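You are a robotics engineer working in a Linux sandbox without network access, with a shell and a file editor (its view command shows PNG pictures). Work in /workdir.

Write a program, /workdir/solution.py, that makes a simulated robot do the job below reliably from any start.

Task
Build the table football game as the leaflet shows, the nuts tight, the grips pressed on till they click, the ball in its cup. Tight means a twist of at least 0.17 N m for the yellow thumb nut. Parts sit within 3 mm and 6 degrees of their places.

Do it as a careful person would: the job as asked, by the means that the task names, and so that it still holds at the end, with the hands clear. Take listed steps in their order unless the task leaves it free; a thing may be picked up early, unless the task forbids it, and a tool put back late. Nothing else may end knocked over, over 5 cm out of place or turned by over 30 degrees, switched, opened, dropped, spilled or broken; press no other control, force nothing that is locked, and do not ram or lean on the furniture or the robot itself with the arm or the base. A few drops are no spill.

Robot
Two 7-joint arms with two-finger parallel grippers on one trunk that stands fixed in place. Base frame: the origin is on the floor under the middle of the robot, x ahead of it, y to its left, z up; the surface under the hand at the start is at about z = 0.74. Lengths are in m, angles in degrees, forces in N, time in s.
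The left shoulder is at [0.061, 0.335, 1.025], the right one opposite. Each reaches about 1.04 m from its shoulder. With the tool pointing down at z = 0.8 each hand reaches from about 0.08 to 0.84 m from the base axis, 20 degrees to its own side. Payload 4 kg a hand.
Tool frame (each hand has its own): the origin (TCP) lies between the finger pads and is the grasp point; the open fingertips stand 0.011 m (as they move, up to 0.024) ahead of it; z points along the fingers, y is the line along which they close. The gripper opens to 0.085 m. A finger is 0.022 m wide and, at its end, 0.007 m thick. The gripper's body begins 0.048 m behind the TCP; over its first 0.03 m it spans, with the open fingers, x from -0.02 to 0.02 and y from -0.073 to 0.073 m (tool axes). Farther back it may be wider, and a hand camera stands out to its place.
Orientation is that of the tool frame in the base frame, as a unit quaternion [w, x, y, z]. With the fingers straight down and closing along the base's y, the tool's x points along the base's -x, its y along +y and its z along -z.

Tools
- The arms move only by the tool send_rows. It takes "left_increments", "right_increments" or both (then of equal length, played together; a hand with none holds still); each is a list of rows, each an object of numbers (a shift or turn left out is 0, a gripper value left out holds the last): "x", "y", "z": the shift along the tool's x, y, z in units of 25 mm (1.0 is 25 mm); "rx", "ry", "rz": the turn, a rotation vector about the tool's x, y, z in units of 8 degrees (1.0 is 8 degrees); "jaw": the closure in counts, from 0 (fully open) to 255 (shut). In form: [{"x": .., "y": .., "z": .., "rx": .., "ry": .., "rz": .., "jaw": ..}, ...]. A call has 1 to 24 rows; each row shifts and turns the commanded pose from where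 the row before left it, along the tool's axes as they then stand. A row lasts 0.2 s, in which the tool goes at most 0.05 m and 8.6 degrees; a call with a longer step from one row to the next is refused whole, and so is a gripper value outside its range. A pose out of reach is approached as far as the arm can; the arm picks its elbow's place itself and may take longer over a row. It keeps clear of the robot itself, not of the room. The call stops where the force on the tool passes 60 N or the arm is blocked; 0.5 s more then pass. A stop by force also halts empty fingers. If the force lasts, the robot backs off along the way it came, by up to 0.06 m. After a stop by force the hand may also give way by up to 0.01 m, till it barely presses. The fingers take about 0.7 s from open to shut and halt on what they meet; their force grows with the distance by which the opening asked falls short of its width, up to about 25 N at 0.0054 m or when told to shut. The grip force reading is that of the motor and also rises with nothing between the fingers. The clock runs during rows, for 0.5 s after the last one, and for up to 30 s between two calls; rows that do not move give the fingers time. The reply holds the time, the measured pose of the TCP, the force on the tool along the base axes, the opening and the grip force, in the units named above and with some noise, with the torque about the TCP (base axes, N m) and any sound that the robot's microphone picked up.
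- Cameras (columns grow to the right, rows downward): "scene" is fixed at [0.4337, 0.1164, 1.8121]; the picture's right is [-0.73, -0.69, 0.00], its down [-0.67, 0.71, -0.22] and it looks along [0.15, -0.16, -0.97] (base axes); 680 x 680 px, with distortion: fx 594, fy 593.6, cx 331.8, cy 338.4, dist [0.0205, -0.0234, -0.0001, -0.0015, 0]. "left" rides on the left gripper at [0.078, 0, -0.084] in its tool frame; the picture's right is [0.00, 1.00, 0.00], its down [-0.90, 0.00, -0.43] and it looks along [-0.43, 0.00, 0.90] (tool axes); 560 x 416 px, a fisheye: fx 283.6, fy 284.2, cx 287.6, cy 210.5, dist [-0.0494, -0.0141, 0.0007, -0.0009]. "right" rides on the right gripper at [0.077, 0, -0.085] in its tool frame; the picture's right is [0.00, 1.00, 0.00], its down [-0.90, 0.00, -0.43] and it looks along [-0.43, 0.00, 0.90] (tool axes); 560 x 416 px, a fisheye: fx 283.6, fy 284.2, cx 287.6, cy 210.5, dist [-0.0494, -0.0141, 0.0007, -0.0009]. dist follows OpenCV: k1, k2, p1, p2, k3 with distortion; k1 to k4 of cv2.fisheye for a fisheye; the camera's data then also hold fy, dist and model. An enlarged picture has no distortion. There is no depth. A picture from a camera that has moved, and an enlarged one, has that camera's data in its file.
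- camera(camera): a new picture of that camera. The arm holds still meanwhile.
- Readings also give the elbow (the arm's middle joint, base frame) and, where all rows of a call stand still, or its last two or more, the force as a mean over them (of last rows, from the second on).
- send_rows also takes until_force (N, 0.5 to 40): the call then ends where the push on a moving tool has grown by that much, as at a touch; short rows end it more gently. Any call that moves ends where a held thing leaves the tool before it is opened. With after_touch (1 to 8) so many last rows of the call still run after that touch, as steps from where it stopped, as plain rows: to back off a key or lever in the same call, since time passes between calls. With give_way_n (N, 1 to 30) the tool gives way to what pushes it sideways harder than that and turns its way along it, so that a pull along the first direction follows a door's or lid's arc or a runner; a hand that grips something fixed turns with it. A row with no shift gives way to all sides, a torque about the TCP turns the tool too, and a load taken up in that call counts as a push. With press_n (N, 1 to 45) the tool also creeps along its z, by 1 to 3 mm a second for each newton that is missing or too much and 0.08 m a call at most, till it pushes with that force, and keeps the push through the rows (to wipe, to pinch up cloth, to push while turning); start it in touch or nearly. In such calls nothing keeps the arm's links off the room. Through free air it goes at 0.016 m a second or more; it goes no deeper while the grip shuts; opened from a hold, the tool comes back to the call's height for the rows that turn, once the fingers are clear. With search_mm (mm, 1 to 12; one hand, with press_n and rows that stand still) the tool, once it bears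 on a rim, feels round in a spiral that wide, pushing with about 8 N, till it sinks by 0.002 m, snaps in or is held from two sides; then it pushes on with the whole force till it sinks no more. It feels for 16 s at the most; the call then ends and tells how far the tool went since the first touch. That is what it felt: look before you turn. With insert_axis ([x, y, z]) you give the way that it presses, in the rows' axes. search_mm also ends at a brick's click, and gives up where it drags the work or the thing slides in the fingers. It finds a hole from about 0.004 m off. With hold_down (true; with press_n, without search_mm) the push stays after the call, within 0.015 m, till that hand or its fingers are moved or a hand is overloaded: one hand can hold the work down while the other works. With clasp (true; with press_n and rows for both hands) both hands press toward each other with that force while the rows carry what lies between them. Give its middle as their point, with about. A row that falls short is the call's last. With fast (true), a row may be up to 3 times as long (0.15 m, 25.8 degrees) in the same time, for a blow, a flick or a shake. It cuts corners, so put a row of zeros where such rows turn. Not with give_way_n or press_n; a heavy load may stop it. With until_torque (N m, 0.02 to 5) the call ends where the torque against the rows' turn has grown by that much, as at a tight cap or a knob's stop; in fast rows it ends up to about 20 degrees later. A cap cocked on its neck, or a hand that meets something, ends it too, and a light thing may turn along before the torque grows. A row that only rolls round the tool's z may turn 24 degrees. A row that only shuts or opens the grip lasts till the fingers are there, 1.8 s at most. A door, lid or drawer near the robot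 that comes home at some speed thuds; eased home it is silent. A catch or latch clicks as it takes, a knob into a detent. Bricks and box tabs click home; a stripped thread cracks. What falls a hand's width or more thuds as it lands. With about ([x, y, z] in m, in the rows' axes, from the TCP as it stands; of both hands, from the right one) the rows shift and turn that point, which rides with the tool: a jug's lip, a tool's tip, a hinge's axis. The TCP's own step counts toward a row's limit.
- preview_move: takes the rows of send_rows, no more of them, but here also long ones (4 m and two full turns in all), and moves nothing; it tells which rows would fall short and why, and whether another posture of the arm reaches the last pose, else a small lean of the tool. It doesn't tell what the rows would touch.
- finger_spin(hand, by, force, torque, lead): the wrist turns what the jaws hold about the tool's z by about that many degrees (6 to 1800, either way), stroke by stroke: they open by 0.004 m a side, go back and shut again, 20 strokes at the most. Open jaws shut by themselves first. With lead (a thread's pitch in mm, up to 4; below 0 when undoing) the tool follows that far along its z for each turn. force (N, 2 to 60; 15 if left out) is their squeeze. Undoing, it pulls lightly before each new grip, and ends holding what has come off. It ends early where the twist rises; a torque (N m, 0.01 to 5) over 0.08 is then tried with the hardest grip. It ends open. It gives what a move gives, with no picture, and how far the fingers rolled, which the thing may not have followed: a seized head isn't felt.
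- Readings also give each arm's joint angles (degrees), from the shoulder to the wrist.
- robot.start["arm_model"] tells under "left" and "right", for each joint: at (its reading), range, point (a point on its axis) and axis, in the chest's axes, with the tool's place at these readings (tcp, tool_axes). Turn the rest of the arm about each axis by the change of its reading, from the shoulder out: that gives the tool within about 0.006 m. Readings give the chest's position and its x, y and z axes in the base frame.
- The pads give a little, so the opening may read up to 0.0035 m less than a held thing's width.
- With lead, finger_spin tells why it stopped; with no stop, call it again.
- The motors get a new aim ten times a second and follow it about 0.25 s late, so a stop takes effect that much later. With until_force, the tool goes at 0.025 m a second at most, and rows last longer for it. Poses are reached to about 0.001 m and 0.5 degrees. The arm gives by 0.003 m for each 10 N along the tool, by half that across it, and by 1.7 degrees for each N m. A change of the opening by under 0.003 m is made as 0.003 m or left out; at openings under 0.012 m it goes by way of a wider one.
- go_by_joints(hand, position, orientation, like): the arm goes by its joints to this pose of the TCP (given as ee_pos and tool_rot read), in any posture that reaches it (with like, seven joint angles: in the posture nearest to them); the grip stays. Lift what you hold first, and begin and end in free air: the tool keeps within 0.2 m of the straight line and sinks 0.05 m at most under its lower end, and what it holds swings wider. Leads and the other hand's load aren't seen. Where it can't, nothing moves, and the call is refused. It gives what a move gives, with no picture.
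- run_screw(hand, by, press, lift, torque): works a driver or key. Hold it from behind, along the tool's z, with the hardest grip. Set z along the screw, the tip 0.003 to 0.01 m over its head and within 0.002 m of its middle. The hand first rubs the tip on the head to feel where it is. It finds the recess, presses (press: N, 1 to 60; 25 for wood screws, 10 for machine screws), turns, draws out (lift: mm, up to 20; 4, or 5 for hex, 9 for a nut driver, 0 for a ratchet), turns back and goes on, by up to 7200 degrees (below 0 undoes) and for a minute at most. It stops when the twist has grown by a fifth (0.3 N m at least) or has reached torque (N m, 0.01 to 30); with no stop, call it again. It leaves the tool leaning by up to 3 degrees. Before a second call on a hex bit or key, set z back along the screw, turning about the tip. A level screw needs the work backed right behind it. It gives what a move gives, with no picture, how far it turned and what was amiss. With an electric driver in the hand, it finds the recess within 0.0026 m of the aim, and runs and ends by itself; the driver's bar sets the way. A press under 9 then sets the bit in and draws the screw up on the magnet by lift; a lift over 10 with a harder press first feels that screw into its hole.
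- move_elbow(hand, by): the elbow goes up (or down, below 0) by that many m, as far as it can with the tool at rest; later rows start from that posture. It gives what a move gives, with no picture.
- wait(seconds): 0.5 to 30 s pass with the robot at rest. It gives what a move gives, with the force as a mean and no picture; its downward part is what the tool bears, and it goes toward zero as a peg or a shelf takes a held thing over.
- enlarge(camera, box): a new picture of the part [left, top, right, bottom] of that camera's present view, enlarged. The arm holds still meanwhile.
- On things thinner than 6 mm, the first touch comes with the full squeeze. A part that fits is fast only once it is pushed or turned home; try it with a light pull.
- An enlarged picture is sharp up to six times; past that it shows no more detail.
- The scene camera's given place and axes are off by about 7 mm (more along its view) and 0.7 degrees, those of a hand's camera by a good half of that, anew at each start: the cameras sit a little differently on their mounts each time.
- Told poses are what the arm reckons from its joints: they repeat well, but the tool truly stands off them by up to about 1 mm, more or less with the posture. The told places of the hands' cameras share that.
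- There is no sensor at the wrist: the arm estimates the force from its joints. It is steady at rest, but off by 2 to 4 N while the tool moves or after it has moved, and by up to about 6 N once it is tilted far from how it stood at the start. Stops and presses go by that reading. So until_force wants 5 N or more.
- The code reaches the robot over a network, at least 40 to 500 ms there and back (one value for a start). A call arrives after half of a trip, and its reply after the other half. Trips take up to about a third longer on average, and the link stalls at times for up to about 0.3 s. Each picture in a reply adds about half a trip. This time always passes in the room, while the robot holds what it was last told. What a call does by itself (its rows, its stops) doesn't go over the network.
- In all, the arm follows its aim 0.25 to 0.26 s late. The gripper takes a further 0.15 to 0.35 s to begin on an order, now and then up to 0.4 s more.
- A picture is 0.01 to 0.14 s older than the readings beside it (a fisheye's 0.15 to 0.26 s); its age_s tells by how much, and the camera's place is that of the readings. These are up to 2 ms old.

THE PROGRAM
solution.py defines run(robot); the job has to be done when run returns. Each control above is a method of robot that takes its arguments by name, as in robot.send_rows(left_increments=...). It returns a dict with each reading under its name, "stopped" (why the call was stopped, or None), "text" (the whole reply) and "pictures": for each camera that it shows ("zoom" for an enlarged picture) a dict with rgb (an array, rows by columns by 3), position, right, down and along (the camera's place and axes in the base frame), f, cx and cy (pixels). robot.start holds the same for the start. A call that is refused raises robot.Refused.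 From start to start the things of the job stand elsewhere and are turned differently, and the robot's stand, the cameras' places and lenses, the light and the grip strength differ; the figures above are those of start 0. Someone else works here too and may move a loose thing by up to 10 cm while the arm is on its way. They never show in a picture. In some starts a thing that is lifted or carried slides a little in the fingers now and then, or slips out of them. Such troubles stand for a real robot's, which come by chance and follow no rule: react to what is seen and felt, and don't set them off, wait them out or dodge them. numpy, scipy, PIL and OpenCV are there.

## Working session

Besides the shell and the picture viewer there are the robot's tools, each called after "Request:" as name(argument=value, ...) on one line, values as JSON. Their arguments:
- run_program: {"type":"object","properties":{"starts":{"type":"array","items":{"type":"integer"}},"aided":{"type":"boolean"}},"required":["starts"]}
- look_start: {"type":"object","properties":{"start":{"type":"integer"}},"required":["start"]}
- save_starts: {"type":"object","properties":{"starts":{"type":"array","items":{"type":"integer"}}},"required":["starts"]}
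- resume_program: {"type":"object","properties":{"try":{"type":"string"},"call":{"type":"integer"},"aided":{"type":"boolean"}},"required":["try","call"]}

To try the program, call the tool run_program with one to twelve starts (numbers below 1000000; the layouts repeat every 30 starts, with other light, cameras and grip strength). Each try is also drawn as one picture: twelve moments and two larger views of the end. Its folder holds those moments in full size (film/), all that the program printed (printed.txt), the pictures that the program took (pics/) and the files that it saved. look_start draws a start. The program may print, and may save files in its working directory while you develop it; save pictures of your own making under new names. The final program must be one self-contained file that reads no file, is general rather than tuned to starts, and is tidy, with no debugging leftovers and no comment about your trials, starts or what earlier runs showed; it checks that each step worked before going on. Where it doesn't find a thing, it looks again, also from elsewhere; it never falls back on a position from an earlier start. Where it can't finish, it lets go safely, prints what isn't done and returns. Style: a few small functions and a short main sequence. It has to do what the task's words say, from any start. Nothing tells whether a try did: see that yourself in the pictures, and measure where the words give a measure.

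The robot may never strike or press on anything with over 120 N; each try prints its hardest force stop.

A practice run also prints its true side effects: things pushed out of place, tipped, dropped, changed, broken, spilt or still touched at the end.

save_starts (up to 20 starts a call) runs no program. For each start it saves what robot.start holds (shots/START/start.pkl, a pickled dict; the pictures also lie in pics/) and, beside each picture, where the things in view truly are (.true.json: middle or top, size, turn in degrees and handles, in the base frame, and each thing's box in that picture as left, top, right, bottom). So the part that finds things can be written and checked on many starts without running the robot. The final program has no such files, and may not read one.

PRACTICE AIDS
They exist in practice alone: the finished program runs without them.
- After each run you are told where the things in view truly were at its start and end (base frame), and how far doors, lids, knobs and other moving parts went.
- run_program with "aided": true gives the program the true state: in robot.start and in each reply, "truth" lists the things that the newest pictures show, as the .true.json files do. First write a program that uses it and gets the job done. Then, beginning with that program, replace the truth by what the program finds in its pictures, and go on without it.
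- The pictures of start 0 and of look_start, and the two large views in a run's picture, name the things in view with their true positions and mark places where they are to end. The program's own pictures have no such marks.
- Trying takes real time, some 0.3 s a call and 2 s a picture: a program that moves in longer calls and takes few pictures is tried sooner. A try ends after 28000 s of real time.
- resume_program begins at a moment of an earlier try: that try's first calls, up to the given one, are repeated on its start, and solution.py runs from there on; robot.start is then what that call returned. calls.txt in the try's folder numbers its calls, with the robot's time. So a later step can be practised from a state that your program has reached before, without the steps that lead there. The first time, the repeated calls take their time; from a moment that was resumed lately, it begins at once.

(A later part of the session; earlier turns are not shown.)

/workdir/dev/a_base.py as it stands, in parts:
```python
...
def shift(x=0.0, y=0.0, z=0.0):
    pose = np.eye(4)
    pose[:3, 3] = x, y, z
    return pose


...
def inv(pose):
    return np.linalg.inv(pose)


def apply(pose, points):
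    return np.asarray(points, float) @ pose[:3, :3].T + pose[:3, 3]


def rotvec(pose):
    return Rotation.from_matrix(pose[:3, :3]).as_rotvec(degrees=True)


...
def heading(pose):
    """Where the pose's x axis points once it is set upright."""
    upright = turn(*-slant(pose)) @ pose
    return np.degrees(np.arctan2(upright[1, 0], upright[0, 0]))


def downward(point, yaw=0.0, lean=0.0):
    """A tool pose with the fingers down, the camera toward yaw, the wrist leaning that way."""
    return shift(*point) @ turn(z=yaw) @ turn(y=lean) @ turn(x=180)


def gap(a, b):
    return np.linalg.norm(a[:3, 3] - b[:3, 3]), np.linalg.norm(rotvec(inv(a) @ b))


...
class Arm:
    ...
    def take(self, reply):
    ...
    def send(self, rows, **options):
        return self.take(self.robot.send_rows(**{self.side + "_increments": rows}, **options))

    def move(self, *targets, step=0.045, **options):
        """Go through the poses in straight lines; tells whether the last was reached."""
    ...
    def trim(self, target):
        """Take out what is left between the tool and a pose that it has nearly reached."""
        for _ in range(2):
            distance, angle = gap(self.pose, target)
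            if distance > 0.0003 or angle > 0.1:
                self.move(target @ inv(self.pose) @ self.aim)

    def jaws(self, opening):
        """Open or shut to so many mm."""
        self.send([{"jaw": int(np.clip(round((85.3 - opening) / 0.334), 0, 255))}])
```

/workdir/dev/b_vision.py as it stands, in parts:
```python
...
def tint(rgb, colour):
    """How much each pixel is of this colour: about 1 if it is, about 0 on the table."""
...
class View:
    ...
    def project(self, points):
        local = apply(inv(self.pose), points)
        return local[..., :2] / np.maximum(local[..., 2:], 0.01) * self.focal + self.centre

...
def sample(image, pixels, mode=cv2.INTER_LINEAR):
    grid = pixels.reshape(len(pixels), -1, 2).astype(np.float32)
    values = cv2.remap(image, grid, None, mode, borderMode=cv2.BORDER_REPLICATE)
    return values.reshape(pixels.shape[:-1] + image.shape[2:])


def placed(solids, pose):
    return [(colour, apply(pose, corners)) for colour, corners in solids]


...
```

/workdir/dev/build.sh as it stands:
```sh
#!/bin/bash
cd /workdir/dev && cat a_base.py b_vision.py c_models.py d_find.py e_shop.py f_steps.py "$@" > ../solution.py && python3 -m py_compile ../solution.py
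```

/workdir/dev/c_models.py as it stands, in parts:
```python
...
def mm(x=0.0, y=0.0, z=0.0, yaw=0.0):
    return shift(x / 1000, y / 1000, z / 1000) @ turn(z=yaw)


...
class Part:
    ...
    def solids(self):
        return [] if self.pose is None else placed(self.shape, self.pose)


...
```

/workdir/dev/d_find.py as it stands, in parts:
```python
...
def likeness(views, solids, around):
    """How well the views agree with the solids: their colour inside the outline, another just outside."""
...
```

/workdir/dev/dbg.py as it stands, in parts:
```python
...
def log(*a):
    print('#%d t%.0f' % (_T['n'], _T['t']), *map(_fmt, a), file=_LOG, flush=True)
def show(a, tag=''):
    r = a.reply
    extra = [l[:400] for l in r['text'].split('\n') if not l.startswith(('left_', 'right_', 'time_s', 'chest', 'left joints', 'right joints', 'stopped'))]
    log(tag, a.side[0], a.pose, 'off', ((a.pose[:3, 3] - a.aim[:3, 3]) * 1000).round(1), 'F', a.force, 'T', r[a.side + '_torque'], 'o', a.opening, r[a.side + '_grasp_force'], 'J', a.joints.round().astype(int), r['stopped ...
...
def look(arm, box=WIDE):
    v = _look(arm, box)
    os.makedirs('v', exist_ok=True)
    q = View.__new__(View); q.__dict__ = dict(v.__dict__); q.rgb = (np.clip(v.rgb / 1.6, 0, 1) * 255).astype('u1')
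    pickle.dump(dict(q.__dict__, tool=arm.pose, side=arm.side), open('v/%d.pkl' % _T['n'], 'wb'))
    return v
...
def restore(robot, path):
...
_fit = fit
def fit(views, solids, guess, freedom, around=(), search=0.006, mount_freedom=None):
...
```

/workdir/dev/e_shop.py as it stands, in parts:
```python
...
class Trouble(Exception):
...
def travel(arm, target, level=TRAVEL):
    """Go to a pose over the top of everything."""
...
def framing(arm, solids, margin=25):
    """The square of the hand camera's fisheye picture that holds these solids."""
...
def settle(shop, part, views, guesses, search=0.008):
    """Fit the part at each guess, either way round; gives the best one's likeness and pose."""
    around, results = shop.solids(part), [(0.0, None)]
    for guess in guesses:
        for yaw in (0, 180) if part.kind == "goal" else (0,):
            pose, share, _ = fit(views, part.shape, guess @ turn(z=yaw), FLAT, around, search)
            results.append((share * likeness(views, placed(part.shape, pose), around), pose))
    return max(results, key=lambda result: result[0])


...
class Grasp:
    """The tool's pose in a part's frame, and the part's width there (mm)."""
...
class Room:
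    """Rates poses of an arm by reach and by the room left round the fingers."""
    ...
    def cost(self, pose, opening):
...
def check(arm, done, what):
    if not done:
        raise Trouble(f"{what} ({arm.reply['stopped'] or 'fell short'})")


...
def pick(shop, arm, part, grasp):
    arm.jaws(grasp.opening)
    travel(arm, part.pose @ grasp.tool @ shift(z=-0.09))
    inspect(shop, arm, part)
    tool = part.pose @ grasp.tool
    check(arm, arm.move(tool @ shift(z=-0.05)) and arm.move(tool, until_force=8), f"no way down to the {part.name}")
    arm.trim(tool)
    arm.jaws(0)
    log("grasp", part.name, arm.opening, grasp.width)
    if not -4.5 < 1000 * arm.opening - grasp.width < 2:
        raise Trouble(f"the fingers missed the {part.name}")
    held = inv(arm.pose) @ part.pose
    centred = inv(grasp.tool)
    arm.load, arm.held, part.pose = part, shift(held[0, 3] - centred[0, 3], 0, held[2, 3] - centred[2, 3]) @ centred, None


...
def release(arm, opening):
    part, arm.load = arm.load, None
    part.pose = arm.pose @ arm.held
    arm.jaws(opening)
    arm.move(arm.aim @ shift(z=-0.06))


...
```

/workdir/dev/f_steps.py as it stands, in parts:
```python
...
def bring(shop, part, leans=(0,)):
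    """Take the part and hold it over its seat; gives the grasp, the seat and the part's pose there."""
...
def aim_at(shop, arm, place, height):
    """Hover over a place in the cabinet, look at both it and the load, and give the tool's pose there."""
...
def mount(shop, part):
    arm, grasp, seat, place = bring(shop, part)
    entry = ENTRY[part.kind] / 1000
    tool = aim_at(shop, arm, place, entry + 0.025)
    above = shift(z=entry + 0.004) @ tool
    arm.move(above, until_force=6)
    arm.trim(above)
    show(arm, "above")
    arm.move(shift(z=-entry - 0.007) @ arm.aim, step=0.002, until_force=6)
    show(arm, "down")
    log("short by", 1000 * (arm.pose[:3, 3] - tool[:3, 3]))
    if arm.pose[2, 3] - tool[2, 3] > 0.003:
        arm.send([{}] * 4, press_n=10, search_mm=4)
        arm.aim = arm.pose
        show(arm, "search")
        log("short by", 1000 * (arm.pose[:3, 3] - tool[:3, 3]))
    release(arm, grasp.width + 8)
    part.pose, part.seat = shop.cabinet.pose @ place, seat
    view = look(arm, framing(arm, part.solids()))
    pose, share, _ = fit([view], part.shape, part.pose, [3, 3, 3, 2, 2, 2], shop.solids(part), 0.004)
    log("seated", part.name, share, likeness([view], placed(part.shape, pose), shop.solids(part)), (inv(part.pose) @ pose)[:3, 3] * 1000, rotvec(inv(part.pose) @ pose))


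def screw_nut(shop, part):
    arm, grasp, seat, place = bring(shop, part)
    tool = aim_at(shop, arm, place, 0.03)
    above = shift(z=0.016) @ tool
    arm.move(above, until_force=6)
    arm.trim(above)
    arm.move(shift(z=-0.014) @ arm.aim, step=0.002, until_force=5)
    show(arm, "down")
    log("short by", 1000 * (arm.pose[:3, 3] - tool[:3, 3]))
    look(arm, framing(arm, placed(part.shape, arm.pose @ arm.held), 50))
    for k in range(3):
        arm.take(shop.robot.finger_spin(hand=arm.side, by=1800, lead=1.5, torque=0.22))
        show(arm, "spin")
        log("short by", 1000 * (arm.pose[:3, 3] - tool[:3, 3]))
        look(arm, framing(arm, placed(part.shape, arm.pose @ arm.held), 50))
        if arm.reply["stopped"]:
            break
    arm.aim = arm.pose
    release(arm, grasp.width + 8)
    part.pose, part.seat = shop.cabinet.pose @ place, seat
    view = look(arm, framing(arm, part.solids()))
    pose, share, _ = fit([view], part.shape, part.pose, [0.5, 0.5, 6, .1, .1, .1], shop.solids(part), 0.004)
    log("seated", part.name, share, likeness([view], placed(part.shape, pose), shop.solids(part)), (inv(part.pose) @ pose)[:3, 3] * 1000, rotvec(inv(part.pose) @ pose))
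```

View /workdir/dev/v.png

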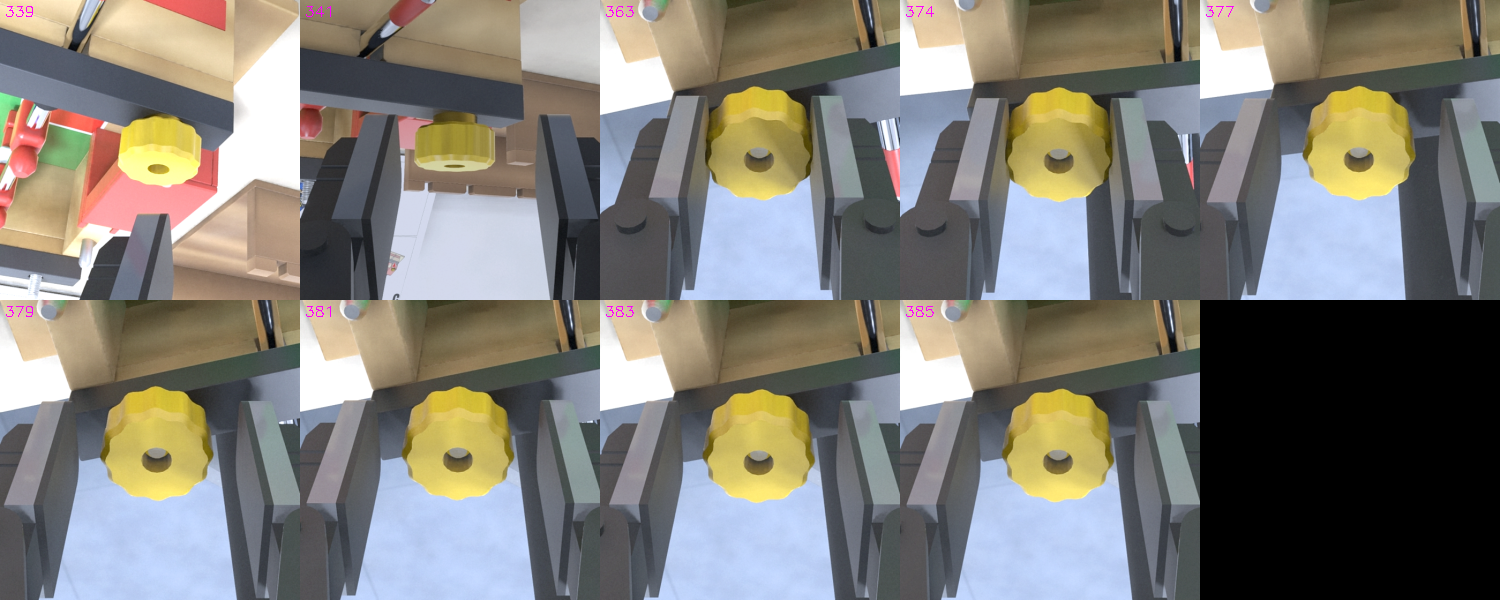

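```bash
cd /workdir && cat > dev/x3.py <<'E'
STRICT=True
def phase(arm,nut):
    v=look(arm,framing(arm,nut.solids(),20));c=nut.pose
    pose,_,_=_fit([v],nut.shape,c,[2,2,.01,.01,.01,.01],[],0.003)
    a=np.radians(np.arange(0,360,1.0));h=np.radians(heading(arm.pose))
    P=apply(shift(*pose[:3,3]),np.stack([np.cos(a)[:,None]*np.arange(0.0105,0.013,0.0002),np.sin(a)[:,None]*np.arange(0.0105,0.013,0.0002),np.full((360,13),0.0135)],-1))
    t=tint(sample(v.rgb,v.project(P)),'yellow').mean(1);w=(np.cos(a-h)<-0.5)*1.0;t=t-(t@w)/w.sum()
    z=(t*w*np.exp(12j*a)).sum();return np.degrees(np.angle(z))/12,abs(z)
def run(robot):
    shop=restore(robot,'013_start0/state_8.pkl')
    arm=shop.arms['right'];nut=shop.parts[8];c=nut.pose[:3,3]
    arm.jaws(36)
    T=downward(c+[0,0,0.028],0)
    travel(arm,shift(z=0.03)@T);arm.move(T);arm.trim(T)
    def tq(n=12):
        v=[arm.take(shop.robot.wait(seconds=0.5))['right_torque'][2] for _ in range(n)];return '%.3f(%.2f)'%(np.mean(v),np.std(v))
    def curve(n,d):
        log('open',tq(),phase(arm,nut));arm.jaws(0);log('shut',tq(),arm.opening)
        for k in range(n):
            r=arm.send([{'rz':d/8/3}]*3+[{},{}]);log('%.1f'%heading(arm.pose),tq(8),phase(arm,nut),arm.opening)
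        arm.jaws(36);arm.aim=arm.pose;log('open',tq(),phase(arm,nut))
    curve(7,3.0)
    for t in (0.3,0.45):
        arm.take(shop.robot.finger_spin(hand='right',by=40,lead=1.0,torque=t));log(t,arm.reply['stopped'],tq(),phase(arm,nut))
    log(shop.robot.wait(seconds=5)['text'])
    curve(4,-3.0)
E
dev/build.sh dbg.py x3.py
```

```text
(no output)
```

Request:
resume_program(try="013_start0", call=335)

```text
start 0: the program ran to its end; ended at 1158 s after 226 calls; force stops 0; side effects: none; picture: runs/015_start0/film.png
truly, at the start (base frame, m): football cabinet middle [0.683, -0.043, 0.784], turned -88.0 degrees; red defence rod middle [0.663, 0.234, 0.783], turned -90.0 degrees; blue attack rod middle [0.686, 0.194, 0.783], turned 90.0 degrees; red attack rod middle [0.663, 0.326, 0.783], turned -90.0 degrees; blue defence rod middle [0.686, 0.286, 0.783], turned 90.0 degrees; red goal middle [0.89, -0.215, 0.766], turned 156.0 degrees; red score bar middle [0.501, -0.505, 0.757], turned -135.0 degrees; top rail middle [0.464, -0.017, 0.746], turned 95.0 degrees; blue goal middle [0.548, -0.305, 0.766], turned 161.0 degrees; blue score bar middle [0.464, -0.246, 0.757], turned -31.0 degrees; top rail middle [0.533, -0.057, 0.746], turned -92.0 degrees; small ball middle [0.573, 0.26, 0.795], turned -90.0 degrees; red rod grip middle [0.788, -0.298, 0.749], turned -80.0 degrees; blue rod grip middle [0.712, -0.348, 0.749], turned 60.0 degrees; red rod grip middle [0.622, -0.45, 0.749], turned -70.0 degrees; blue rod grip middle [0.529, -0.41, 0.749], turned 81.0 degrees
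truly, at the end (base frame, m): football cabinet middle [0.517, -0.072, 0.784], turned -90.0 degrees; red defence rod middle [0.522, 0.027, 0.786], turned -90.0 degrees; blue attack rod middle [0.544, -0.039, 0.786], turned 90.0 degrees; red attack rod middle [0.521, -0.104, 0.786], turned -90.0 degrees; blue defence rod middle [0.544, -0.17, 0.786], turned 90.0 degrees; red goal middle [0.533, 0.086, 0.778], turned 90.0 degrees; red score bar middle [0.501, -0.505, 0.757], turned -135.0 degrees; top rail middle [0.446, -0.072, 0.81], turned 90.0 degrees; blue goal middle [0.533, -0.229, 0.778], turned -90.0 degrees; blue score bar middle [0.597, -0.555, 0.757], turned -31.0 degrees; top rail middle [0.618, -0.072, 0.81], turned 90.0 degrees; small ball middle [0.573, 0.26, 0.795], turned -90.0 degrees; red rod grip middle [0.788, -0.298, 0.749], turned -80.0 degrees; blue rod grip middle [0.712, -0.348, 0.749], turned 60.0 degrees; red rod grip middle [0.622, -0.45, 0.749], turned -70.0 degrees; blue rod grip middle [0.529, -0.41, 0.749], turned 81.0 degrees
```

```bash
cd /workdir && grep -v "^left\|^chest\|joint\|elbow" runs/015_start0/log.txt | cut -c1-300
```

```text
#355 t874 open 0.119(0.01) (2.432,6.193)
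#368 t892 shut 0.144(0.05) 0.0244
#378 t904 -2.6 0.111(0.05) (-0.1261,7.561) 0.0244
#388 t917 -5.6 0.135(0.06) (-3.064,8.024) 0.0244
#398 t929 -8.4 0.158(0.06) (-5.552,7.455) 0.0244
#408 t942 -11.4 0.165(0.04) (-7.856,7.621) 0.0244
#418 t954 -14.3 0.112(0.06) (-10.42,7.825) 0.0244
#428 t967 -17.2 0.064(0.02) (-10.89,7.445) 0.0249
#438 t980 -20.4 0.092(0.05) (-12.22,7.51) 0.0249
#452 t997 open 0.003(0.00) (-11.76,6.923)
#466 t1027 0.3 the twist at the wrist rose to the torque asked for -0.003(0.01) (-11.07,4.971)
#480 t1050 0.45 None 0.069(0.00) (-13.04,6.73)
#481 t1056 time_s: 1056.4
right_ee_pos: [0.4468, 0.0579, 0.8446]
right_tool_rot: [-0.001, 0.735, -0.679, -0.001]
right_force: [0.2, -2.0, 0.0]
right_mean force: [0.35, -1.94, 0.01]
right_torque: [0.07, -0.12, 0.08]
right_opening: 0.0371
right_grasp_force: 0.1
#494 t1072 open 0.064(0.01) (-13.1,6.611)
#507 t1090 shut 0.110(0.05) 0.0249
#517 t1102 -82.6 0.077(0.05) (-13.18,5.982) 0.0249
#527 t1115 -79.7 0.100(0.04) (-12.59,6.226) 0.0249
#537 t1127 -76.6 0.164(0.06) (-11.88,6.059) 0.0244
#547 t1140 -73.6 0.065(0.04) (-11.51,5.87) 0.0244
#561 t1157 open 0.047(0.00) (-12.05,5.649)
```

```bash
cd /workdir
python3 - <<'E'
p='/workdir/dev/f_steps.py';s=open(p).read()
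a=s.index('    look(arm, framing(arm, placed(part.shape, arm.pose @ arm.held), 50))\n    for k');b=s.index('    arm.aim = arm.pose\n    release(arm, grasp.width + 8)\n    part.pose, part.seat = shop.cabinet.pose @ place, seat\n    view = look(arm, framing(arm, part.solids()))\n    pose, share, _ = fit([view], part.shape, part.pose, [0.5')
s=s[:a]+'''    for k in range(4):
        arm.take(shop.robot.finger_spin(hand=arm.side, by=1800, lead=1.5, torque=0.22))
        show(arm, "spin")
        if arm.reply["stopped"]:
            break
    arm.take(shop.robot.finger_spin(hand=arm.side, by=90, lead=1.0, torque=SNUG))
    show(arm, "snug")
'''+s[b:]
s+='''

def hold_rod(shop, rod):
    """Pinch the rod's plain end with the left hand."""
    arm = shop.arms["left"]
    room = Room(shop, arm, rod)
    options = [Grasp(rod, ((x, 0, 0), 0, 6, 7), yaw, lean) for x in (-108, -112) for yaw in (0, 180) for lean in (0, -12, 12)]
    grasp = min(options, key=lambda grasp: room.cost(rod.pose @ grasp.tool, 16) + grasp.effort)
    log("hold", rod.name, room.cost(rod.pose @ grasp.tool, 16), grasp.tool)
    arm.jaws(16)
    tool = rod.pose @ grasp.tool
    travel(arm, tool @ shift(z=-0.05))
    check(arm, arm.move(tool, until_force=8), f"no way down to the {rod.name}")
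    arm.trim(tool)
    arm.jaws(0)
    show(arm, "rod held")


def press_grip(shop, part):
    arm, grasp, seat, place = bring(shop, part, (0, -15, 15))
    rod = min((rod for rod in shop.parts if rod.kind == "rod"), key=lambda rod: abs(rod.seat[0, 3] - seat[0, 3]))
    clear = place @ mm(x=28)
    tool = aim_at(shop, arm, clear, 0.04)
    arm.move(tool, until_force=6)
    arm.trim(tool)
    hold_rod(shop, rod)
    left = shop.arms["left"]
    axis = (shop.cabinet.pose @ place)[:3, 0]
    def depth():
        return (inv(shop.cabinet.pose @ place) @ arm.pose @ arm.held)[:3, 3] * 1000
    look(arm, framing(arm, placed(part.shape, arm.pose @ arm.held), 50))
    arm.move(shift(*-0.04 * axis) @ arm.aim, step=0.002, until_force=6)
    show(arm, "touch"); log(depth(), left.take(arm.reply) and left.force)
    look(arm, framing(arm, placed(part.shape, arm.pose @ arm.held), 50))
    arm.send([{}] * 4, press_n=25, search_mm=3, insert_axis=(-axis @ arm.pose[:3, :3]).tolist())
    arm.aim = arm.pose
    show(arm, "press"); log(depth(), left.take(arm.reply) and left.force)
    look(arm, framing(arm, placed(part.shape, arm.pose @ arm.held), 50))
    arm.move(shift(*0.006 * axis) @ arm.aim, step=0.001, until_force=6)
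    show(arm, "pull"); log(depth(), left.take(arm.reply) and left.force)
    release(arm, grasp.width + 10)
    left.jaws(16)
    left.move(left.aim @ shift(z=-0.06))
    part.pose, part.seat = shop.cabinet.pose @ place, seat
    view = look(arm, framing(arm, part.solids()))
    pose, share, _ = fit([view], part.shape, part.pose, [10, 1, 0.3, 3, .1, .1], shop.solids(part), 0.01)
    log("seated", part.name, share, likeness([view], placed(part.shape, pose), shop.solids(part)), (inv(part.pose) @ pose)[:3, 3] * 1000, rotvec(inv(part.pose) @ pose))
'''
open(p,'w').write(s)
p='/workdir/dev/e_shop.py';s=open(p).read()
s=s.replace('''if part.kind == "goal" else (0,)''','''if part.kind in ("goal", "grip") else (0,)''')
s=s.replace('''    return max(results, key=lambda result: result[0])''','''    if part.kind == "grip": log("ends", *[(q, heading(p)) for q, p in results[1:3]])
    return max(results, key=lambda result: result[0])''')
s=s.replace('''    tool = part.pose @ grasp.tool
    check(arm, arm.move(tool @ shift(z=-0.05))''','''    if gap(arm.pose, part.pose @ grasp.tool)[1] > 90:
        raise Trouble(f"the {part.name} lies the other way round")
    tool = part.pose @ grasp.tool
    check(arm, arm.move(tool @ shift(z=-0.05))''')
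open(p,'w').write(s)
E
cat > dev/x3.py <<'E'
STRICT=True;SNUG=0.35
def run(robot):
    shop=restore(robot,'013_start0/state_8.pkl')
    for i in (13,15):
        press_grip(shop,shop.parts[i])
E
dev/build.sh dbg.py x3.py
```

```text
(no output)
```

Request:
resume_program(try="013_start0", call=335)

```text
start 0: the program crashed; ended at 923 s after 38 calls; force stops 0; side effects: none; picture: runs/016_start0/film.png
truly, at the start (base frame, m): football cabinet middle [0.683, -0.043, 0.784], turned -88.0 degrees; red defence rod middle [0.663, 0.234, 0.783], turned -90.0 degrees; blue attack rod middle [0.686, 0.194, 0.783], turned 90.0 degrees; red attack rod middle [0.663, 0.326, 0.783], turned -90.0 degrees; blue defence rod middle [0.686, 0.286, 0.783], turned 90.0 degrees; red goal middle [0.89, -0.215, 0.766], turned 156.0 degrees; red score bar middle [0.501, -0.505, 0.757], turned -135.0 degrees; top rail middle [0.464, -0.017, 0.746], turned 95.0 degrees; blue goal middle [0.548, -0.305, 0.766], turned 161.0 degrees; blue score bar middle [0.464, -0.246, 0.757], turned -31.0 degrees; top rail middle [0.533, -0.057, 0.746], turned -92.0 degrees; small ball middle [0.573, 0.26, 0.795], turned -90.0 degrees; red rod grip middle [0.788, -0.298, 0.749], turned -80.0 degrees; blue rod grip middle [0.712, -0.348, 0.749], turned 60.0 degrees; red rod grip middle [0.622, -0.45, 0.749], turned -70.0 degrees; blue rod grip middle [0.529, -0.41, 0.749], turned 81.0 degrees
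truly, at the end (base frame, m): football cabinet middle [0.517, -0.072, 0.784], turned -90.0 degrees; red defence rod middle [0.536, 0.027, 0.786], turned -90.0 degrees; blue attack rod middle [0.544, -0.039, 0.786], turned 90.0 degrees; red attack rod middle [0.522, -0.104, 0.786], turned -90.0 degrees; blue defence rod middle [0.544, -0.17, 0.786], turned 90.0 degrees; red goal middle [0.533, 0.085, 0.778], turned 90.0 degrees; red score bar middle [0.501, -0.505, 0.757], turned -135.0 degrees; top rail middle [0.446, -0.072, 0.81], turned 90.0 degrees; blue goal middle [0.533, -0.229, 0.778], turned -90.0 degrees; blue score bar middle [0.597, -0.555, 0.757], turned -31.0 degrees; top rail middle [0.618, -0.072, 0.81], turned 90.0 degrees; small ball middle [0.573, 0.26, 0.795], turned -90.0 degrees; red rod grip middle [0.788, -0.298, 0.749], turned -80.0 degrees; blue rod grip middle [0.712, -0.348, 0.749], turned 60.0 degrees; red rod grip middle [0.41, 0.026, 0.798], turned -90.0 degrees; blue rod grip middle [0.529, -0.41, 0.749], turned 81.0 degrees
Traceback (most recent call last):
  File "solution.py", line 1197, in run
    press_grip(shop,shop.parts[i])
    ~~~~~~~~~~^^^^^^^^^^^^^^^^^^^^
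  File "solution.py", line 1094, in press_grip
    arm, grasp, seat, place = bring(shop, part, (0, -15, 15))
                              ~~~~~^^^^^^^^^^^^^^^^^^^^^^^^^^
  File "solution.py", line 1016, in bring
    pick(shop, arm, part, grasp)
    ~~~~^^^^^^^^^^^^^^^^^^^^^^^^
  File "solution.py", line 833, in pick
    raise Trouble(f"the {part.name} lies the other way round")
<run_path>.Trouble: the blue grip lies the other way round
```

```bash
cd /workdir && cat runs/016_start0/log.txt | cut -c1-420
```

```text
#335 t0 way red grip 0.5314 [4.0 -0.0 18.2 y180.0] [-97.5 -142.0 58.5 y-90.0] 0
#340 t857 ends (0.78,-159.7) (0.5902,20.31)
#340 t857 inspect red grip 0.78 [622.8 -450.3 749.3 y-159.7] (0.0003241,0.2815)
#345 t866 grasp red grip 0.0188 18.5
#347 t872 cabinet 0.9 [532.1 -71.1 740.0 y-90.0] [-0.14 -0.63 -0.1 ]
#348 t872 hold red grip 0.6514 0.9308 [-0.01 -0.45 -0.62] [ 0.03 -0.53  0.05]
#351 t878 hold red defence rod 0.5035 [-112.0 -0.0 17.2 y180.0]
#357 t891 rod held l [644.7 26.6 815.8 y0.1 s0.4] off [ 0.6  1.9 -2.7] F [-0.1  3.6  0.3] T [0.07, -0.06, -0.14] o 0.0061 23.2 J [ 22  61 -14  50  14  70 -34] None
#359 t894 touch r [372.6 25.8 814.7 y-0.1 s0.4] off [0. 0. 0.] F [-0.8 -1.3  2.3] T [0.1, -0.1, 0.11] o 0.0188 25.1 J [ 38  40 -16  99  15  44 -62] stopped in row 10 (right hand): the force on the tool changed by as much as was asked; the commanded pose now lies on the row's line, as far along as the tool got
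#359 t894 [14.17  0.25 -0.92] [-0.2  1.3 -0.7]
#361 t900 SOUND heard: snap
#361 t900 press r [410.8 26.8 815.3 y0.3 s3.2] off [0. 0. 0.] F [-1.7  0.1  1.2] T [-0.27, -0.3, 0.0] o 0.0183 24.5 J [ 33  44 -18  90  13  51 -55] stopped in row 4 (right hand): it sank and bears again, or is held from two sides; the commanded pose is now the measured one the right tool went since the first touch: [0.0354, 0.0005, 0.0005] heard: snap
#361 t900 [-22.96  -0.73  -0.48] [ 0.8  1.  -0.8]
#363 t903 pull r [408.4 26.8 815.7 y0.2 s3.5] off [0. 0. 0.] F [0.8 0.5 0.6] T [-0.28, -0.01, -0.02] o 0.0183 25.5 J [ 34  44 -18  90  13  51 -55] stopped in row 6 (right hand): the force on the tool changed by as much as was asked; the commanded pose now lies on the row's line, as far along as the tool got
#363 t903 [-20.5   -0.72  -0.09] [-1.6  2.  -2.2]
#369 t911 seated red grip 0.7427 0.6064 [-16.25  -0.17   0.21] [ 2.53 -0.01  0.15]
#370 t916 way blue grip 1.437 [4.0 -0.0 18.2 y180.0] [-32.5 142.0 58.5 y90.0] 0
#373 t922 ends (0.5561,171.4) (0.8234,-8.579)
#373 t922 inspect blue grip 0.8234 [528.9 -409.6 749.3 y-8.6] (0.0005117,179.9)
```

```bash
cd /workdir; ls; wc -l dev/*.py; cat dev/build.sh
```

```text
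__pycache__
dev
pics
runs
shots
solution.py
start0
  182 dev/a_base.py
  165 dev/b_vision.py
  149 dev/c_models.py
   24 dev/d1.py
    8 dev/d10.py
    9 dev/d11.py
   59 dev/d2.py
   35 dev/d3.py
   23 dev/d4.py
   25 dev/d5.py
   13 dev/d6.py
    5 dev/d7.py
   26 dev/d8.py
   15 dev/d9.py
   82 dev/d_find.py
   71 dev/dbg.py
   72 dev/dims.py
   13 dev/e1.py
   48 dev/e2.py
   29 dev/e3.py
   13 dev/e4.py
  331 dev/e_shop.py
  212 dev/f_steps.py
   52 dev/lib0.py
   15 dev/mont.py
   33 dev/rect.py
   11 dev/v.py
   10 dev/w.py
   11 dev/x1.py
    6 dev/x2.py
    5 dev/x3.py
 1752 total
#!/bin/bash
cd /workdir/dev && cat a_base.py b_vision.py c_models.py d_find.py e_shop.py f_steps.py "$@" > ../solution.py && python3 -m py_compile ../solution.py
```

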